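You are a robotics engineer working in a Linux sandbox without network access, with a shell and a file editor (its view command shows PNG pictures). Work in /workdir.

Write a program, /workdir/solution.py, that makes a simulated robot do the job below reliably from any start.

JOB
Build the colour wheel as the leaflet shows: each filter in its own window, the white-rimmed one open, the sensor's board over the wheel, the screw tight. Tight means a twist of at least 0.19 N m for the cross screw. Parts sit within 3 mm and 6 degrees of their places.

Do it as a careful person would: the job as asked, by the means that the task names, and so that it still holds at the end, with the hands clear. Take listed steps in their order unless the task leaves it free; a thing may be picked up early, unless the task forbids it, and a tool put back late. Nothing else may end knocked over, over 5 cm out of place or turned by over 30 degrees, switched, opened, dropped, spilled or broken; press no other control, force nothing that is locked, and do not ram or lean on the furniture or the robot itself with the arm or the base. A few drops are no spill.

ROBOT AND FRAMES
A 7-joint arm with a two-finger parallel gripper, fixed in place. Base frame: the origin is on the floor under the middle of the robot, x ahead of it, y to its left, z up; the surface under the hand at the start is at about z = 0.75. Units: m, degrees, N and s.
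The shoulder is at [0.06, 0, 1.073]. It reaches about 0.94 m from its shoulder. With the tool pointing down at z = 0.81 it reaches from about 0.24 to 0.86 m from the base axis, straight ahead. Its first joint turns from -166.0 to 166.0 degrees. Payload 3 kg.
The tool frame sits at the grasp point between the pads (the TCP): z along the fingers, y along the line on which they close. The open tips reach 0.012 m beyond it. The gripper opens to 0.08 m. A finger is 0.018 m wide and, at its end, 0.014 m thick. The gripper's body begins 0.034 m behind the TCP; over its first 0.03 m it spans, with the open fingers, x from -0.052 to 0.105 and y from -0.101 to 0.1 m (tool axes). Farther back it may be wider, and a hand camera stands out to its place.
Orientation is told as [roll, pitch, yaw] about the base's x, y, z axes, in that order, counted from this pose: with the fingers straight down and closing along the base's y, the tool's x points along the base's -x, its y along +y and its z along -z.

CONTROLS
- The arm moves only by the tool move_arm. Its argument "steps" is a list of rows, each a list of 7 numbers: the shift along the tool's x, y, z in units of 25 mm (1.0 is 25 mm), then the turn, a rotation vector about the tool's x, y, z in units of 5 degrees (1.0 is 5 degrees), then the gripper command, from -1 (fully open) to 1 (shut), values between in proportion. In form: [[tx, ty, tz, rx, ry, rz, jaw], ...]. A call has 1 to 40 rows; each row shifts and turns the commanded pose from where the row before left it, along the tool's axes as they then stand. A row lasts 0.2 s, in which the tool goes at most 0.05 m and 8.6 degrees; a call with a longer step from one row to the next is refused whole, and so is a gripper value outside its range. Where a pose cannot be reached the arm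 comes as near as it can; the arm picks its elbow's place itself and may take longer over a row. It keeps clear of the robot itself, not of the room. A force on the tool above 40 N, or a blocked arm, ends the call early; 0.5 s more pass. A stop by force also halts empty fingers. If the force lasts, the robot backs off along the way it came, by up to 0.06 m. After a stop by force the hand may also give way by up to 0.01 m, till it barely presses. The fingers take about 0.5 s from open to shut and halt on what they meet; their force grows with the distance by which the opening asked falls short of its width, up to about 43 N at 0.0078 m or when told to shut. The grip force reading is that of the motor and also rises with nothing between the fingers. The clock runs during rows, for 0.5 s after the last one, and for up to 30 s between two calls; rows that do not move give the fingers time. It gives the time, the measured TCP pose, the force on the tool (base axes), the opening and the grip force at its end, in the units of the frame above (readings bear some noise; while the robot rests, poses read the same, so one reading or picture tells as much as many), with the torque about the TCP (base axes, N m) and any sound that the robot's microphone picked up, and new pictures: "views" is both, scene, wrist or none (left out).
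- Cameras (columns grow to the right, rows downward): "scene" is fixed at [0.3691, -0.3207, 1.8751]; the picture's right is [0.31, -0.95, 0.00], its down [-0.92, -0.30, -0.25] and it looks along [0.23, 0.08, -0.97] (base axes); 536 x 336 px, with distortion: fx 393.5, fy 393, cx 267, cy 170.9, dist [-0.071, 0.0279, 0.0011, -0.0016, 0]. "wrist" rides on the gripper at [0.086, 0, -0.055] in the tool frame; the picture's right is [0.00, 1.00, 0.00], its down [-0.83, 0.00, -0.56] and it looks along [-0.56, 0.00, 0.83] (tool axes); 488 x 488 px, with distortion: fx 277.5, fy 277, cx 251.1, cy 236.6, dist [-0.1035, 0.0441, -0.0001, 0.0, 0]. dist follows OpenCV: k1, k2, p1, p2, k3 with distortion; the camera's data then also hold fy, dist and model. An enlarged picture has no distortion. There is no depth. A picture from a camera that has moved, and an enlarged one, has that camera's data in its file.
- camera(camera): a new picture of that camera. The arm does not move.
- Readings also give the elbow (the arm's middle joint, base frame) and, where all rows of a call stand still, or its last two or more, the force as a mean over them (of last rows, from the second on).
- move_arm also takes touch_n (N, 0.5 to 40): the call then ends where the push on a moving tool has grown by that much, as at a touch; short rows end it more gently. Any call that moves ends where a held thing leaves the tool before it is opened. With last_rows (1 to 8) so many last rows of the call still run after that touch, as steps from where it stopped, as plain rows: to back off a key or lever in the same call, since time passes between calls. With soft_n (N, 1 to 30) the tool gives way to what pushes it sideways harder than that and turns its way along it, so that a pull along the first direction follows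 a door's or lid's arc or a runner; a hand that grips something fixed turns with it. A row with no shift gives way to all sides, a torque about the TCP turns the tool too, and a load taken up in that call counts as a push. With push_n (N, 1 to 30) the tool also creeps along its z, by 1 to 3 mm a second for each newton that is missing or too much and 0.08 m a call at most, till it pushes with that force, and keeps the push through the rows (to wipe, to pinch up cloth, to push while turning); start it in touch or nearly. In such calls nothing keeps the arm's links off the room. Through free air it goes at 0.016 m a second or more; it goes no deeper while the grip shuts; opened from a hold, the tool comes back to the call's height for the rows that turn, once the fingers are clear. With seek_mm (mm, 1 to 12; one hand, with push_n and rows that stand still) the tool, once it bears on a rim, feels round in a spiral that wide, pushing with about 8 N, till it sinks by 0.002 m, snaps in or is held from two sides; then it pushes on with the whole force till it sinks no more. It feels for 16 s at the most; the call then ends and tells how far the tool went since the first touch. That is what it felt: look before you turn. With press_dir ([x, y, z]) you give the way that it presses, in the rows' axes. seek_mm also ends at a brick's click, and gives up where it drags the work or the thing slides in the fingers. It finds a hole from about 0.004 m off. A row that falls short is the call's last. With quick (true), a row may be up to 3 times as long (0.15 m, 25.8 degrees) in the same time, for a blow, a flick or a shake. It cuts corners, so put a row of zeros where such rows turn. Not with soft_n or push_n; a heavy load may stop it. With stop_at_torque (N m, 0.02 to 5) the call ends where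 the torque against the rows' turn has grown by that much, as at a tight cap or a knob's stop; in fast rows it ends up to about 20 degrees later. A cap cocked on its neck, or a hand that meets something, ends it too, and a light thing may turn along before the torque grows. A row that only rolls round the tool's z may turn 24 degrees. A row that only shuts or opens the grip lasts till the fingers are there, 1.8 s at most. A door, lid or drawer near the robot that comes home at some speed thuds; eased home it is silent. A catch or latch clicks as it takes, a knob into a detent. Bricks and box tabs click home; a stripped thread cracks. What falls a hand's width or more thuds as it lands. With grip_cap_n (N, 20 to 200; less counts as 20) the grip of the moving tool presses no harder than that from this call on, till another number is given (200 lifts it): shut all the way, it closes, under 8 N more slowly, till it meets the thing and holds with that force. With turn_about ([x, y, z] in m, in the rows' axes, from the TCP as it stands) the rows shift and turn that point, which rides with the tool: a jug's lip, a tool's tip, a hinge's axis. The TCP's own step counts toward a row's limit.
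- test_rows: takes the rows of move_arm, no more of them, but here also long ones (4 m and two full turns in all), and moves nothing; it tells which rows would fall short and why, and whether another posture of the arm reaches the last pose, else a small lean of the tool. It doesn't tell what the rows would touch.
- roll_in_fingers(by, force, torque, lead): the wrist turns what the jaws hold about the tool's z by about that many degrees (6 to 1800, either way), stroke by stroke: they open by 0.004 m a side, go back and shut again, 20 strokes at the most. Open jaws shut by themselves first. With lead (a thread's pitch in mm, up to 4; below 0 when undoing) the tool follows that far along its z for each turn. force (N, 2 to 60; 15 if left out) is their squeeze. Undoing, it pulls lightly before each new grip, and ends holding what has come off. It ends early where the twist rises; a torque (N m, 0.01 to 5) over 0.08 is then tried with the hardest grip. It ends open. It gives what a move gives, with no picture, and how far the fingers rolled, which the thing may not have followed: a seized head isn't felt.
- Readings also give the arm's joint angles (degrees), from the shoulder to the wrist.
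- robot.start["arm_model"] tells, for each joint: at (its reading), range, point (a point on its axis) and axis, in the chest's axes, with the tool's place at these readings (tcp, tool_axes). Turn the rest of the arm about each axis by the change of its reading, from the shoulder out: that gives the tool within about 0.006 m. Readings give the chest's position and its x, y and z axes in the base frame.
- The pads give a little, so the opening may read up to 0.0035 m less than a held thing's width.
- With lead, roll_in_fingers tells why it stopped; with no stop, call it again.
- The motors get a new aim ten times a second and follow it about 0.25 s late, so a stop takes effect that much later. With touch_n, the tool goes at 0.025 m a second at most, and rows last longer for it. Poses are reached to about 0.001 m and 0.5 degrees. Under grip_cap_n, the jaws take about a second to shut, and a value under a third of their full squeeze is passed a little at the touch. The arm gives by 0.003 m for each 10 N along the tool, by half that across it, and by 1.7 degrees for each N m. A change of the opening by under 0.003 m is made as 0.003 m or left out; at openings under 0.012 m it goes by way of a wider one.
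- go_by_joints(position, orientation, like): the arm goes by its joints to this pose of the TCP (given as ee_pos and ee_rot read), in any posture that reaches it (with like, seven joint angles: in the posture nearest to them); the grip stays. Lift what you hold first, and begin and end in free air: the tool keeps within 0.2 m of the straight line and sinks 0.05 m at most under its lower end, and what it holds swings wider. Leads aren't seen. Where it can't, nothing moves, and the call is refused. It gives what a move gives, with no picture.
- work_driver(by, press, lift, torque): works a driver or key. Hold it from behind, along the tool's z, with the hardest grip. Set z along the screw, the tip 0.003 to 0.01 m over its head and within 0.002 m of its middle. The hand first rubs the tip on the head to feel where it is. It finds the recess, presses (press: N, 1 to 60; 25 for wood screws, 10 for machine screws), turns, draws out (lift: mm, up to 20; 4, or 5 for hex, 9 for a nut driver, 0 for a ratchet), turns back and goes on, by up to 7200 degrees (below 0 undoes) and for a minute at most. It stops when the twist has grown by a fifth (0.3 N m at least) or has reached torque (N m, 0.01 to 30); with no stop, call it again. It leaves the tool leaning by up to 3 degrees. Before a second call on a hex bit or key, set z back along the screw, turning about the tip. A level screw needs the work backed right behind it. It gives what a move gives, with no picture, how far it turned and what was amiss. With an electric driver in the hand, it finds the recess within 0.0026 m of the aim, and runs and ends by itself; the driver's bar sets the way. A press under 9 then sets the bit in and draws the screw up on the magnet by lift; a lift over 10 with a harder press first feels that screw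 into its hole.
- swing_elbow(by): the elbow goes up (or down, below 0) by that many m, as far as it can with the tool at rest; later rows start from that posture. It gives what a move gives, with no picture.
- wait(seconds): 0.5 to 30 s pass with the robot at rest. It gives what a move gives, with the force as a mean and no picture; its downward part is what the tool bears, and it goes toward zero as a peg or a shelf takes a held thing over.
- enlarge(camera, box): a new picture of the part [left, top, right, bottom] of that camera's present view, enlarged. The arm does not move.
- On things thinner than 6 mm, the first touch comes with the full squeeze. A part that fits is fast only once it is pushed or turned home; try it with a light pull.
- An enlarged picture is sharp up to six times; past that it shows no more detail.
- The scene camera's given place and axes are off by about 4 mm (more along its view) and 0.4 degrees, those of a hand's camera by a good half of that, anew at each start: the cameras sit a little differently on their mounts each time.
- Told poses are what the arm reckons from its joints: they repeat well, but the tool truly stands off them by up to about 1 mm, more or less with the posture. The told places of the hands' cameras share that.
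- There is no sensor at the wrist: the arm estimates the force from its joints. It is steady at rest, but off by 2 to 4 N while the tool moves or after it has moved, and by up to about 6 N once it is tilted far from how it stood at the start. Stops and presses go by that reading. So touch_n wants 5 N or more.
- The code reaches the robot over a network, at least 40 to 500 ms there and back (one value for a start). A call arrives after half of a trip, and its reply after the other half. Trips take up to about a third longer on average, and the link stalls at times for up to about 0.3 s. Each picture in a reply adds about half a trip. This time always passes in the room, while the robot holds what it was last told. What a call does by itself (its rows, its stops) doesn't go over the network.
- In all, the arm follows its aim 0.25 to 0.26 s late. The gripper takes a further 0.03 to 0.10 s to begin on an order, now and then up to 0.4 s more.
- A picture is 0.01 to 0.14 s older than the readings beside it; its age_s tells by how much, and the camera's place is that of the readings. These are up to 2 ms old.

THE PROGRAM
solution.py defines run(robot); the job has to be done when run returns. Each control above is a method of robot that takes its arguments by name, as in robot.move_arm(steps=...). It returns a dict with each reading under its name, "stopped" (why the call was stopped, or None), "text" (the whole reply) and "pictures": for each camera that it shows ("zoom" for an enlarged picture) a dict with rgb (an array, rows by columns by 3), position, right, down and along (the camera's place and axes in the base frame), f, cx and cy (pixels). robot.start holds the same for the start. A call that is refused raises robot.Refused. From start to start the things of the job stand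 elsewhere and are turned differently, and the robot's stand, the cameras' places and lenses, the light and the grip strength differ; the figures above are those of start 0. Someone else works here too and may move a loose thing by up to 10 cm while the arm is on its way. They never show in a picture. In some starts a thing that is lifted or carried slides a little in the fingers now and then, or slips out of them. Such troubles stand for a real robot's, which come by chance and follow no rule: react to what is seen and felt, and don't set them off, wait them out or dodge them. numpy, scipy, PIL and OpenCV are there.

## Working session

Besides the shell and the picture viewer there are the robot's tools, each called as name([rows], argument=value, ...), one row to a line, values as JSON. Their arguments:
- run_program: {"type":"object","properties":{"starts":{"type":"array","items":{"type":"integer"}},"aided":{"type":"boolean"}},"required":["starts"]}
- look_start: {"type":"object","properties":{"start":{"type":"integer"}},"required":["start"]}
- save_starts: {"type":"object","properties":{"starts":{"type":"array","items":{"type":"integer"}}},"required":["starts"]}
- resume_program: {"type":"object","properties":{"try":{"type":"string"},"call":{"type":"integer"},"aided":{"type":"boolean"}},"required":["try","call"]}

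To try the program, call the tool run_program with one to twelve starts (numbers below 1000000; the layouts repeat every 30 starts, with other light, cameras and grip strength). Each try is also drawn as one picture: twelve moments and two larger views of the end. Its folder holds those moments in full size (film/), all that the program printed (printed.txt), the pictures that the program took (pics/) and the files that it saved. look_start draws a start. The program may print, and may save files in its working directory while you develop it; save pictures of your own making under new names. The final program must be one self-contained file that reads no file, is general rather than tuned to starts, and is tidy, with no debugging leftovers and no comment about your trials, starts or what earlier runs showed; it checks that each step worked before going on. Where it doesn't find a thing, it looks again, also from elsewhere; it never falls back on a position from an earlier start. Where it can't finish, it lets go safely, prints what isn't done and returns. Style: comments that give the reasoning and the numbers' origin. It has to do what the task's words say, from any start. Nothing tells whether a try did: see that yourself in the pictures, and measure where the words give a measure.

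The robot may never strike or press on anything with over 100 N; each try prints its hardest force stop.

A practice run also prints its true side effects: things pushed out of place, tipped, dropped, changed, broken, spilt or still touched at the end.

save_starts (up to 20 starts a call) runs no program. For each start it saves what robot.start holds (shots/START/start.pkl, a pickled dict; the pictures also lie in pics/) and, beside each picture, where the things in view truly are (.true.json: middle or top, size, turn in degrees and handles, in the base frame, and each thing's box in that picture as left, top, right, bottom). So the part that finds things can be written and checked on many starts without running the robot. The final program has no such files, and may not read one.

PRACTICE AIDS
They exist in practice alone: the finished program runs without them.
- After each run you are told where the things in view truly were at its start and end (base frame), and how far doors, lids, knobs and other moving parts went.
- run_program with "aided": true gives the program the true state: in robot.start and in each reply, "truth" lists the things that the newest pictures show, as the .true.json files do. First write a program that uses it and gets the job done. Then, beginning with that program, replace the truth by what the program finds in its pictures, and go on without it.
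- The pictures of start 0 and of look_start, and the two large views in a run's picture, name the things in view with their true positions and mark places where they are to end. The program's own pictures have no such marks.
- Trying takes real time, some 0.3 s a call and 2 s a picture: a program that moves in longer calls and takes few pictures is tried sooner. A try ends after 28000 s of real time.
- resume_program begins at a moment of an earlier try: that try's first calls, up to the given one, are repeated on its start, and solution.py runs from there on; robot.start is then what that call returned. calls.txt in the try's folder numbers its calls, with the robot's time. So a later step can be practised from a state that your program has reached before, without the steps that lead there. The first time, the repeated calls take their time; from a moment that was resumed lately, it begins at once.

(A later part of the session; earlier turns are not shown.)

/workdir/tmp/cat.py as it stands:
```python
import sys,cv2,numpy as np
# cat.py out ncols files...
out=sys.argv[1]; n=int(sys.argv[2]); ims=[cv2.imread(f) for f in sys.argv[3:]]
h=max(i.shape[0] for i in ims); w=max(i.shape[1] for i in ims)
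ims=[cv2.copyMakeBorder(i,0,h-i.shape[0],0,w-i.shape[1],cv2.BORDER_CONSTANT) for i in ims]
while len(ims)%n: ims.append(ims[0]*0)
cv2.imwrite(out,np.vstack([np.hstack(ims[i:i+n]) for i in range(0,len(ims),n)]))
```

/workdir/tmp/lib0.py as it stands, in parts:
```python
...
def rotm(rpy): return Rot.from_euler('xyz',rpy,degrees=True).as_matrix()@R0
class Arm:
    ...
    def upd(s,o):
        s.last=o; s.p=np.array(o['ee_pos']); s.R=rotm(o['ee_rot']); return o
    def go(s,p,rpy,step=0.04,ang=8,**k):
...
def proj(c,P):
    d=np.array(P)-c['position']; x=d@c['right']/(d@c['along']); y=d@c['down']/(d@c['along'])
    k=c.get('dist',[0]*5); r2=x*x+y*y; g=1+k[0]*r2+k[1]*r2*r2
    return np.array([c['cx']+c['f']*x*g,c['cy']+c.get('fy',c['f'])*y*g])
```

View /workdir/runs/005_start0/film.png

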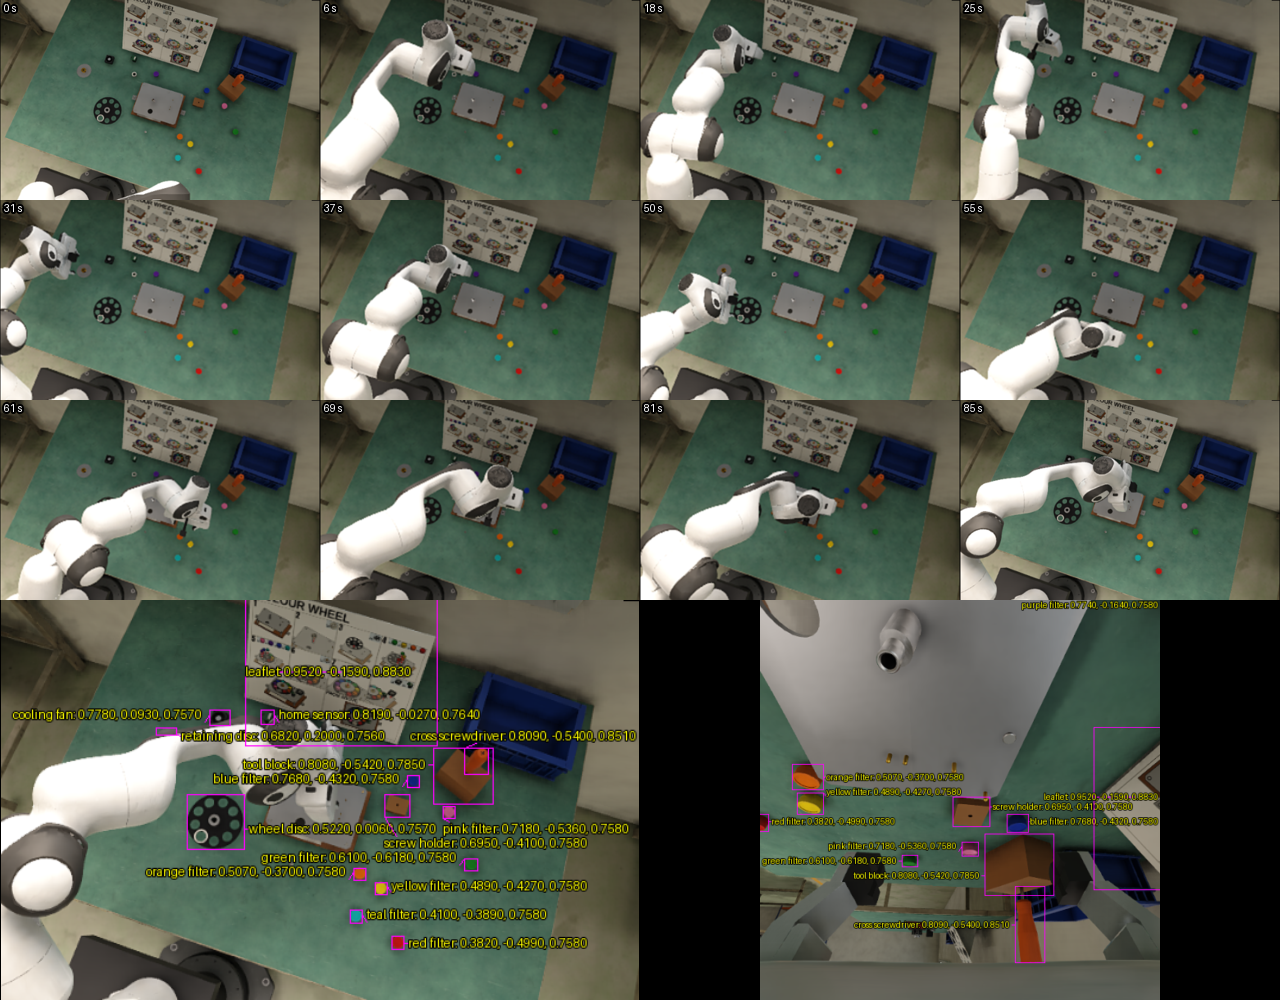

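```bash
cd /workdir; cat tmp/lib0.py > solution.py; cat >> solution.py <<'E'
LOG=[]
def zoom(robot,c,P,r,tag):
    u=proj(c,P); d=(np.array(P)-c['position'])@c['along']; h=max(c['f']*r/d,20)
    o=robot.enlarge(camera='wrist',box=[float(max(0,u[0]-h)),float(max(0,u[1]-h)),float(min(488,u[0]+h)),float(min(488,u[1]+h))])
    LOG.append((tag,o['pictures']['zoom'])); return o
def look(a,P,dist,yaw,pitch):
    R=rotm([0,pitch,yaw]); al=R@np.array([-0.4,0,0.916]); cam=np.array(P)-al*dist
    a.go(cam-R@np.array([0.086,0,-0.055]),[0,pitch,yaw])
    o=a.r.move_arm(steps=[[0,0,0,0,0,0,-1]]*4,views='wrist'); a.upd(o)
    print('   ',o['ee_pos'],o['ee_rot'],o['contact_force'],o['ft_torque'])
    LOG.append(('full',dict(o['pictures']['wrist'],ee_pos=o['ee_pos'],ee_rot=o['ee_rot'],q=o['joint angles'])))
    return o['pictures']['wrist']
def run(robot):
    a=Arm(robot)
    a.go([0.55,-0.25,1.08],[0,0,0])
    for yaw,pitch,d in ((0,22,.26),(0,-15,.25),(-70,0,.24),(-130,0,.26),(0,0,.2),(60,0,.22),(120,0,.24),(160,0,.24)):
        c=look(a,[0.62,-0.23,0.80],d,yaw,pitch)
        zoom(robot,c,[0.62,-0.23,0.80],0.135,'base')
        zoom(robot,c,[0.621,-0.203,0.825],0.032,'shaft')
        zoom(robot,c,[0.655,-0.31,0.805],0.06,'pins')
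    a.go([0.5,-0.25,1.0],[0,0,0])
    for j in (-1,0.3,1):
        o=robot.move_arm(steps=[[0,0,0,0,0,0,j]]*3,views='wrist'); print(o['text']); a.upd(o)
        zoom(robot,o['pictures']['wrist'],a.p,0.06 if j<0 else 0.035,'fing')
    pickle.dump(LOG,open('log.pkl','wb'))
E
```

```text
(no output)
```

run_program(starts=[0])

```text
start 0: the program ran to its end; ended at 45 s after 48 calls; force stops 0; side effects: none; picture: runs/006_start0/film.png
truly, at the start (base frame, m): shaft spacer middle [0.739, -0.058, 0.756], turned -115.0 degrees; wheel disc middle [0.522, 0.006, 0.757], turned -112.0 degrees; red filter middle [0.382, -0.499, 0.758], turned 90.0 degrees; orange filter middle [0.507, -0.37, 0.758], turned 102.0 degrees; yellow filter middle [0.489, -0.427, 0.758], turned 168.0 degrees; green filter middle [0.61, -0.618, 0.758], turned 48.0 degrees; teal filter middle [0.41, -0.389, 0.758], turned 165.0 degrees; blue filter middle [0.768, -0.432, 0.758], turned -92.0 degrees; purple filter middle [0.774, -0.164, 0.758], turned 78.0 degrees; pink filter middle [0.718, -0.536, 0.758], turned 72.0 degrees; retaining disc middle [0.682, 0.2, 0.756], turned 83.0 degrees; home sensor middle [0.819, -0.027, 0.764], turned -92.0 degrees; cooling fan middle [0.778, 0.093, 0.757], turned 92.0 degrees; cross screw middle [0.478, -0.207, 0.759], turned 81.0 degrees
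truly, at the end (base frame, m): shaft spacer middle [0.739, -0.058, 0.756], turned -115.0 degrees; wheel disc middle [0.522, 0.006, 0.757], turned -112.0 degrees; red filter middle [0.382, -0.499, 0.758], turned 90.0 degrees; orange filter middle [0.507, -0.37, 0.758], turned 102.0 degrees; yellow filter middle [0.489, -0.427, 0.758], turned 168.0 degrees; green filter middle [0.61, -0.618, 0.758], turned 48.0 degrees; teal filter middle [0.41, -0.389, 0.758], turned 165.0 degrees; blue filter middle [0.768, -0.432, 0.758], turned -92.0 degrees; purple filter middle [0.774, -0.164, 0.758], turned 78.0 degrees; pink filter middle [0.718, -0.536, 0.758], turned 72.0 degrees; retaining disc middle [0.682, 0.2, 0.756], turned 83.0 degrees; home sensor middle [0.819, -0.027, 0.764], turned -92.0 degrees; cooling fan middle [0.778, 0.093, 0.757], turned 92.0 degrees; cross screw middle [0.478, -0.207, 0.759], turned 81.0 degrees; screw holder middle [0.695, -0.41, 0.758], turned -90.0 degrees; cross screwdriver middle [0.809, -0.54, 0.851], turned -114.0 degrees
]
go [ 0.626  -0.23    0.9282] [0, 0, 0] -> [0.626, -0.2306, 0.9287] [-0.1, 0.2, 0.1] [0.1, 0.9, 1.2] None [-47.1, 22.8, 26.5, 112.6, -13.7, 47.8, -13.2] 22.9
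    [0.6261, -0.2306, 0.9289] [-0.1, 0.2, -0.1] [0.3, 0.8, 1.1] [0.02, -0.15, 0.14]
go [ 0.619  -0.2317  0.9465] [0, 0, 60] -> [0.6194, -0.2315, 0.9467] [0.0, -0.1, 60.2] [-0.1, 0.0, 0.3] None [-57.9, 22.4, 37.7, 113.3, -17.6, 50.0, -71.0] 26.8
    [0.6194, -0.2313, 0.9465] [0.0, -0.1, 60.0] [-0.1, 0.2, 0.2] [-0.1, -0.14, 0.21]
go [ 0.625  -0.2387  0.9648] [0, 0, 120] -> [0.6249, -0.2393, 0.9649] [0.2, 0.0, 120.1] [0.0, 0.4, 0.5] None [-67.2, 25.7, 48.4, 110.2, -23.6, 54.6, -127.6] 30.7
    [0.6249, -0.2391, 0.9647] [0.1, 0.0, 119.9] [0.0, 0.4, 0.2] [-0.06, -0.23, 0.09]
go [ 0.6294 -0.2334  0.9648] [0, 0, 160] -> [0.6288, -0.2332, 0.9648] [-0.3, -0.2, 160.2] [-0.2, 0.7, 1.5] None [-72.5, 29.9, 55.8, 109.3, -29.2, 56.6, -163.7] 34.2
    [0.6289, -0.2331, 0.9648] [-0.3, -0.2, 160.0] [0.0, 0.9, 1.3] [-0.14, -0.11, 0.14]
go [ 0.5  -0.25  1.  ] [0, 0, 0] -> [0.4996, -0.2507, 1.0001] [-0.3, -0.6, -0.3] [0.5, 0.7, 1.6] None [-68.9, -3.0, 39.0, 132.6, 2.5, 49.1, -31.3] 40.5
time: 41.7
ee_pos: [0.4998, -0.2507, 1.0]
ee_rot: [-0.3, -0.5, 0.0]
contact_force: [0.4, 0.7, 1.9]
mean force: [0.38, 0.84, 1.87]
ft_torque: [-0.17, 0.04, 0.31]
finger_gap: 0.08
gripper_force: 0.1
joint angles: [-68.9, -2.9, 39.1, 132.6, 2.4, 49.2, -31.5]
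elbow: [0.1258, -0.0261, 1.3921]
joints allow a turn about the tool's z of: [150.0, -170.0]
chest position: [0.0001, -0.0001, 1.073]
chest axes: [[1.0, 0.0, 0.0], [0.0, 1.0, 0.0], [0.0, 0.0, 1.0]]
time: 43.5
ee_pos: [0.4998, -0.2507, 1.0]
ee_rot: [-0.3, -0.5, 0.0]
contact_force: [0.3, 0.7, 1.8]
mean force: [0.36, 0.84, 1.86]
ft_torque: [-0.16, 0.03, 0.28]
finger_gap: 0.0282
gripper_force: 0.2
joint angles: [-68.9, -2.9, 39.1, 132.6, 2.4, 49.2, -31.5]
elbow: [0.1258, -0.0261, 1.3921]
joints allow a turn about the tool's z of: [150.0, -170.0]
chest position: [0.0001, -0.0001, 1.073]
chest axes: [[1.0, 0.0, 0.0], [0.0, 1.0, 0.0], [0.0, 0.0, 1.0]]
time: 45.0
ee_pos: [0.4998, -0.2507, 1.0]
ee_rot: [-0.3, -0.5, 0.0]
contact_force: [0.4, 0.9, 1.8]
mean force: [0.37, 0.81, 1.89]
ft_torque: [-0.17, 0.06, 0.3]
finger_gap: 0.0
gripper_force: 32.3
joint angles: [-68.9, -2.9, 39.1, 132.6, 2.4, 49.2, -31.5]
elbow: [0.1258, -0.0261, 1.3921]
joints allow a turn about the tool's z of: [150.0, -170.0]
chest position: [0.0001, -0.0001, 1.073]
chest axes: [[1.0, 0.0, 0.0], [0.0, 1.0, 0.0], [0.0, 0.0, 1.0]]
```

```bash
cd /workdir; R=$(ls -d runs/* | tail -1); ls $R; cut -c1-200 $R/printed.txt | head -32;  Z=($(ls $R/pics/*zoom*.png)); python3 tmp/cat.py tmp/a.png 3 ${Z[0]} ${Z[3]} ${Z[4]} ${Z[24]} ${Z[25]} ${Z[26]}
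```

```text
calls.txt
film
film.png
log.pkl
pics
printed.txt
solution.py
go [ 0.55 -0.25  1.08] [0, 0, 0] -> [0.5502, -0.2501, 1.0798] [-0.1, 0.2, -0.1] [1.3, 0.3, 1.5] None [-44.2, 0.1, 17.3, 117.0, -0.2, 62.9, -26.8] 2.6
go [ 0.6719 -0.23    0.9766] [0, 22, 0] -> [0.6715, -0.2298, 0.9774] [0.0, 21.9, -0.1] [-0.4, 4.0, 2.3] None [-32.2, 39.0, 19.5, 74.9, -17.5, 89.6, -11.0] 4.9
    [0.6715, -0.2298, 0.9774] [0.0, 21.8, -0.1] [-0.3, 3.8, 2.5] [-0.68, -0.1, 0.3]
go [ 0.5614 -0.23    0.9644] [0, -15, 0] -> [0.562, -0.2307, 0.9646] [0.1, -14.9, 0.0] [1.1, -1.2, 1.5] None [-50.8, 4.7, 25.5, 134.8, 9.6, 27.8, -33.7] 9.1
    [0.5619, -0.2308, 0.9647] [0.1, -15.0, 0.0] [1.2, -1.2, 1.4] [0.06, 0.13, -0.13]
go [ 0.6166 -0.2206  0.9648] [0, 0, -70] -> [0.6167, -0.2198, 0.9642] [-0.1, 0.2, -70.1] [1.1, 0.5, 2.2] None [-39.7, 16.4, 19.1, 114.4, -6.8, 50.4, 53.1] 13.2
    [0.6166, -0.22, 0.9645] [0.0, 0.2, -69.9] [0.9, 0.9, 2.3] [-0.15, 0.24, 0.21]
go [ 0.6316 -0.2162  0.9832] [0, 0, -130] -> [0.6307, -0.216, 0.9827] [0.1, -0.1, -130.2] [0.2, -0.4, -0.1] None [-30.8, 16.1, 10.7, 111.1, -3.8, 53.0, 112.0] 17.2
    [0.6309, -0.2159, 0.983] [0.2, -0.1, -129.9] [0.5, -0.3, -0.4] [-0.13, 0.0, 0.14]
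go [ 0.626  -0.23    0.9282] [0, 0, 0] -> [0.626, -0.2306, 0.9287] [-0.1, 0.2, 0.1] [0.1, 0.9, 1.2] None [-47.1, 22.8, 26.5, 112.6, -13.7, 47.8, -13.2] 22.9
    [0.6261, -0.2306, 0.9289] [-0.1, 0.2, -0.1] [0.3, 0.8, 1.1] [0.02, -0.15, 0.14]
go [ 0.619  -0.2317  0.9465] [0, 0, 60] -> [0.6194, -0.2315, 0.9467] [0.0, -0.1, 60.2] [-0.1, 0.0, 0.3] None [-57.9, 22.4, 37.7, 113.3, -17.6, 50.0, -71.0] 26.8
    [0.6194, -0.2313, 0.9465] [0.0, -0.1, 60.0] [-0.1, 0.2, 0.2] [-0.1, -0.14, 0.21]
go [ 0.625  -0.2387  0.9648] [0, 0, 120] -> [0.6249, -0.2393, 0.9649] [0.2, 0.0, 120.1] [0.0, 0.4, 0.5] None [-67.2, 25.7, 48.4, 110.2, -23.6, 54.6, -127.6] 30.7
    [0.6249, -0.2391, 0.9647] [0.1, 0.0, 119.9] [0.0, 0.4, 0.2] [-0.06, -0.23, 0.09]
go [ 0.6294 -0.2334  0.9648] [0, 0, 160] -> [0.6288, -0.2332, 0.9648] [-0.3, -0.2, 160.2] [-0.2, 0.7, 1.5] None [-72.5, 29.9, 55.8, 109.3, -29.2, 56.6, -163.7] 34.2
    [0.6289, -0.2331, 0.9648] [-0.3, -0.2, 160.0] [0.0, 0.9, 1.3] [-0.14, -0.11, 0.14]
go [ 0.5  -0.25  1.  ] [0, 0, 0] -> [0.4996, -0.2507, 1.0001] [-0.3, -0.6, -0.3] [0.5, 0.7, 1.6] None [-68.9, -3.0, 39.0, 132.6, 2.5, 49.1, -31.3] 40.5
time: 41.7
ee_pos: [0.4998, -0.2507, 1.0]
ee_rot: [-0.3, -0.5, 0.0]
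contact_force: [0.4, 0.7, 1.9]
mean force: [0.38, 0.84, 1.87]
ft_torque: [-0.17, 0.04, 0.31]
finger_gap: 0.08
gripper_force: 0.1
joint angles: [-68.9, -2.9, 39.1, 132.6, 2.4, 49.2, -31.5]
elbow: [0.1258, -0.0261, 1.3921]
joints allow a turn about the tool's z of: [150.0, -170.0]
chest position: [0.0001, -0.0001, 1.073]
chest axes: [[1.0, 0.0, 0.0], [0.0, 1.0, 0.0], [0.0, 0.0, 1.0]]
time: 43.5
```

View /workdir/tmp/a.png

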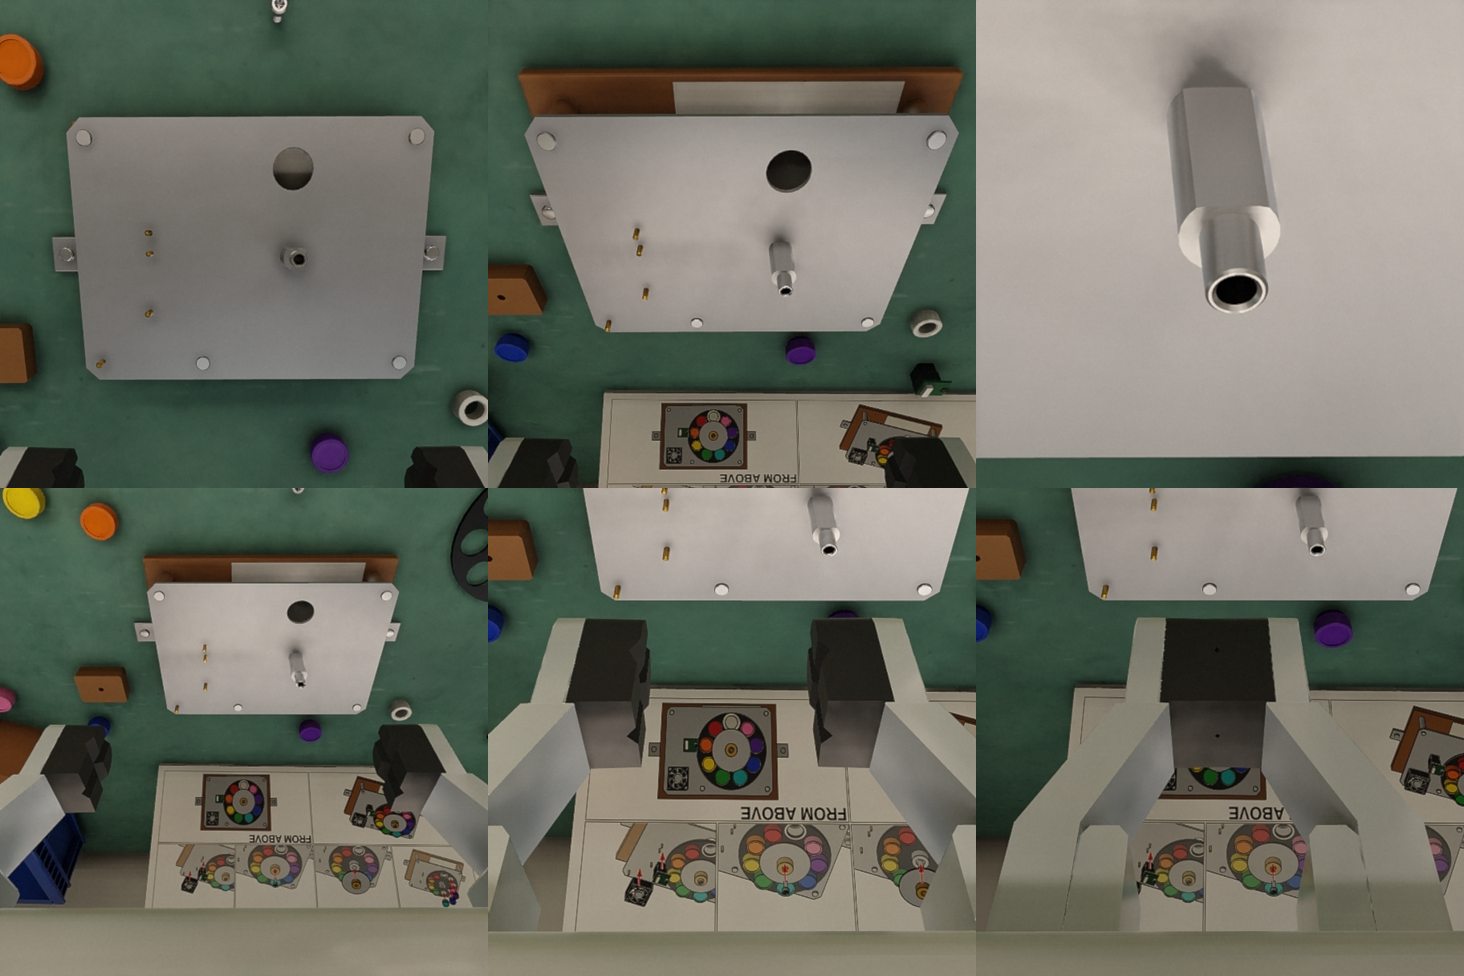

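```bash
cd /workdir; cat > tmp/tri.py <<'E'
import pickle,numpy as np
np.set_printoptions(precision=1,suppress=True)
L=pickle.load(open('runs/006_start0/log.pkl','rb'))
B=[c for t,c in L if t=='base']
def ray(c,u): 
    d=c['along']+c['right']*(u[0]-c['cx'])/c['f']+c['down']*(u[1]-c['cy'])/c['f']; return d/np.linalg.norm(d)
def tri(cs,us):
    A=0;b=0
    for c,u in zip(cs,us):
        d=ray(c,u); M=np.eye(3)-np.outer(d,d); A=A+M; b=b+M@c['position']
    return np.linalg.solve(A,b)
a=[(79,117),(67,131),(421,116),(434,130),(414,368),(402,378),(87,369),(99,379),(83,137),(417,136),(399,363),(203,363),(293,168),(299,259),(148,232),(149,253),(149,314),(100,364),(273,168)]
b=[(537,117),(525,133),(947,116),(958,132),(884,323),(871,331),(593,324),(607,332),(546,142),(936,141),(867,323),(697,323),(789,171),(786,291),(635,238),(639,254),(645,298),(607,330),(766,171)]
P=np.array([tri(B[:2],[u,(v[0]-488,v[1])]) for u,v in zip(a,b)])*1000
for p in P: print(p, np.array([-(p[1]-P[13,1]),p[0]-P[13,0],p[2]-750]))
from scipy.spatial.transform import Rotation as Rot
np.set_printoptions(precision=4,suppress=True)
for t,c in L:
    if t=='full':
        R=Rot.from_euler('xyz',c['ee_rot'],degrees=True).as_matrix()@np.diag([-1,1,-1])
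        print(R.T@(c['position']-c['ee_pos']),R.T@c['along'],R.T@c['right'])
for t,c in L[:8]: print(t,c['position'],c['along'],c['f'],c['cx'],c['cy'])
for s in range(6):
    w=pickle.load(open(f'shots/{s}/start.pkl','rb'))['pictures']['wrist']; print(w['f'],w['fy'],w['cx'],w['cy'],w['dist'])
E
python3 tmp/tri.py
```

```text
[ 546.8 -321.4  795.3] [120.5 -76.8  45.3]
[ 554.1 -329.2  795.4] [128.2 -69.5  45.4]
[ 546.2 -130.8  795. ] [-70.1 -77.4  45. ]
[ 553.5 -122.8  795. ] [-78.2 -70.1  45. ]
[ 694.8 -118.5  790.6] [-82.4  71.2  40.6]
[ 700.6 -127.   793.4] [-73.9  77.1  43.4]
[ 695.3 -331.3  791.5] [130.4  71.7  41.5]
[ 701.1 -322.4  794.5] [121.4  77.5  44.5]
[ 557.6 -319.8  797.1] [118.9 -66.   47.1]
[ 557.  -132.6  796.8] [-68.3 -66.6  46.8]
[ 690.3 -131.6  794.8] [-69.3  66.7  44.8]
[ 690.2 -255.2  795.1] [54.3 66.6 45.1]
[ 573.6 -201.3  794.5] [  0.4 -50.   44.5]
[ 623.6 -200.9  830.7] [-0.   0.  80.7]
[ 609.6 -285.   802.4] [ 84.  -14.   52.4]
[ 621.5 -284.9  801.9] [83.9 -2.1 51.9]
[ 657.5 -286.6  802.3] [85.7 33.9 52.3]
[ 688.5 -318.   803.3] [117.   64.9  53.3]
[ 573.6 -212.9  794.5] [ 12.  -50.   44.5]
[ 0.0848 -0.0011 -0.0541] [-0.562  -0.0011  0.8272] [0.0007 1.     0.0018]
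[ 0.0855 -0.001  -0.0538] [-0.5621  0.0002  0.827 ] [0.0014 1.     0.0008]
[ 0.0844 -0.0003 -0.0535] [-0.5637  0.0013  0.826 ] [ 0.0015  1.     -0.0005]
[ 0.085   0.0013 -0.0536] [-0.562   0.0009  0.8272] [ 0.0002  1.     -0.001 ]
[ 0.0855 -0.0011 -0.0537] [-0.5631 -0.0008  0.8263] [-0.0001  1.      0.0009]
[ 0.0862 -0.001  -0.0539] [-0.5617 -0.      0.8274] [0.0007 1.     0.0004]
[ 0.0865  0.0001 -0.0536] [-0.562   0.0012  0.8271] [ 0.0009  0.9999 -0.0009]
[ 0.0867  0.0007 -0.0537] [-0.5614  0.0011  0.8275] [ 0.001   1.     -0.0008]
full [ 0.6128 -0.2308  1.0591] [ 0.2146 -0.0015 -0.9767] 277.5 251.1 236.6
base [ 0.6128 -0.2308  1.059 ] [ 0.2146 -0.0015 -0.9767] 433.7 241.8 333.0
shaft [ 0.6128 -0.2308  1.059 ] [ 0.2146 -0.0015 -0.9767] 1719.2 31.3 562.1
pins [ 0.6128 -0.2309  1.059 ] [ 0.2146 -0.0016 -0.9767] 1005.9 558.7 297.5
full [ 0.4654 -0.2319  0.9945] [ 0.757   0.0016 -0.6533] 277.5 251.1 236.6
base [ 0.4654 -0.2319  0.9945] [ 0.757   0.0017 -0.6534] 415.3 241.1 328.7
shaft [ 0.4654 -0.2319  0.9945] [ 0.757   0.0017 -0.6534] 1717.3 27.1 446.2
pins [ 0.4654 -0.2319  0.9945] [ 0.757   0.0017 -0.6534] 1046.6 557.9 323.1
277.5 277.0 251.1 236.6 [-0.1035  0.0441 -0.0001  0.      0.    ]
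277.5 277.0 251.1 236.6 [-0.1035  0.0441 -0.0001  0.      0.    ]
277.5 277.0 251.1 236.6 [-0.1035  0.0441 -0.0001  0.      0.    ]
277.5 277.0 251.1 236.6 [-0.1035  0.0441 -0.0001  0.      0.    ]
277.5 277.0 251.1 236.6 [-0.1035  0.0441 -0.0001  0.      0.    ]
277.5 277.0 251.1 236.6 [-0.1035  0.0441 -0.0001  0.      0.    ]
```

```bash
cd /workdir; cat > tmp/tri2.py <<'E'
import pickle,numpy as np,json,glob,re
np.set_printoptions(precision=2,suppress=True)
from scipy.spatial.transform import Rotation as Rot
L=pickle.load(open('runs/006_start0/log.pkl','rb'))
D=[(np.array(c['ee_pos']),c['ee_rot'],c) for t,c in L if t=='full']
d=pickle.load(open(f'shots/0/start.pkl','rb')); D.append((np.array(d['ee_pos']),d['ee_rot'],d['pictures']['wrist']))
A=[];b=[]
for p,r,c in D:
    R=Rot.from_euler('xyz',r,degrees=True).as_matrix()@np.diag([-1,1,-1])
    A.append(np.hstack([R,np.eye(3)[:,:2]])); b.append(c['position']-p)
x=np.linalg.lstsq(np.vstack(A),np.concatenate(b),rcond=None)[0]; print(x*1000)
for a,bb,(p,r,c) in zip(A,b,D): print(p,r,(bb-a[:,:3]@x[:3])*1000)
E
python3 tmp/tri2.py; python3 - <<'E'
import pickle,numpy as np,cv2
ims=[pickle.load(open(f'/workdir/shots/{s}/start.pkl','rb'))['pictures']['wrist']['rgb'][:,:,::-1] for s in (2,3,5,7,9,12,14,21,22,26,27,28)]
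ims=[cv2.resize(i,(366,366),interpolation=cv2.INTER_AREA) for i in ims]
cv2.imwrite('/workdir/tmp/a.png',np.vstack([np.hstack(ims[i:i+4]) for i in (0,4,8)]))
E
```

```text
[ 85.6   -0.08 -53.73   0.44  -1.08]
[ 0.67 -0.23  0.98] [0.0, 21.8, -0.1] [ 0.82 -1.03  0.02]
[ 0.56 -0.23  0.96] [0.1, -15.0, 0.0] [ 0.09 -0.93  0.06]
[ 0.62 -0.22  0.96] [0.0, 0.2, -69.9] [ 0.23 -1.18 -0.23]
[ 0.63 -0.22  0.98] [0.2, -0.1, -129.9] [ 0.64 -1.31 -0.08]
[ 0.63 -0.23  0.93] [-0.1, 0.2, -0.1] [ 0.11 -1.06 -0.03]
[ 0.62 -0.23  0.95] [0.0, -0.1, 60.0] [ 0.48 -0.95  0.12]
[ 0.62 -0.24  0.96] [0.1, 0.0, 119.9] [ 0.28 -0.88 -0.13]
[ 0.63 -0.23  0.96] [-0.3, -0.2, 160.0] [ 0.76 -1.07 -0.03]
[ 0.24 -0.48  1.07] [0.0, 0.0, 0.0] [ 0.6  -1.32  0.07]
```

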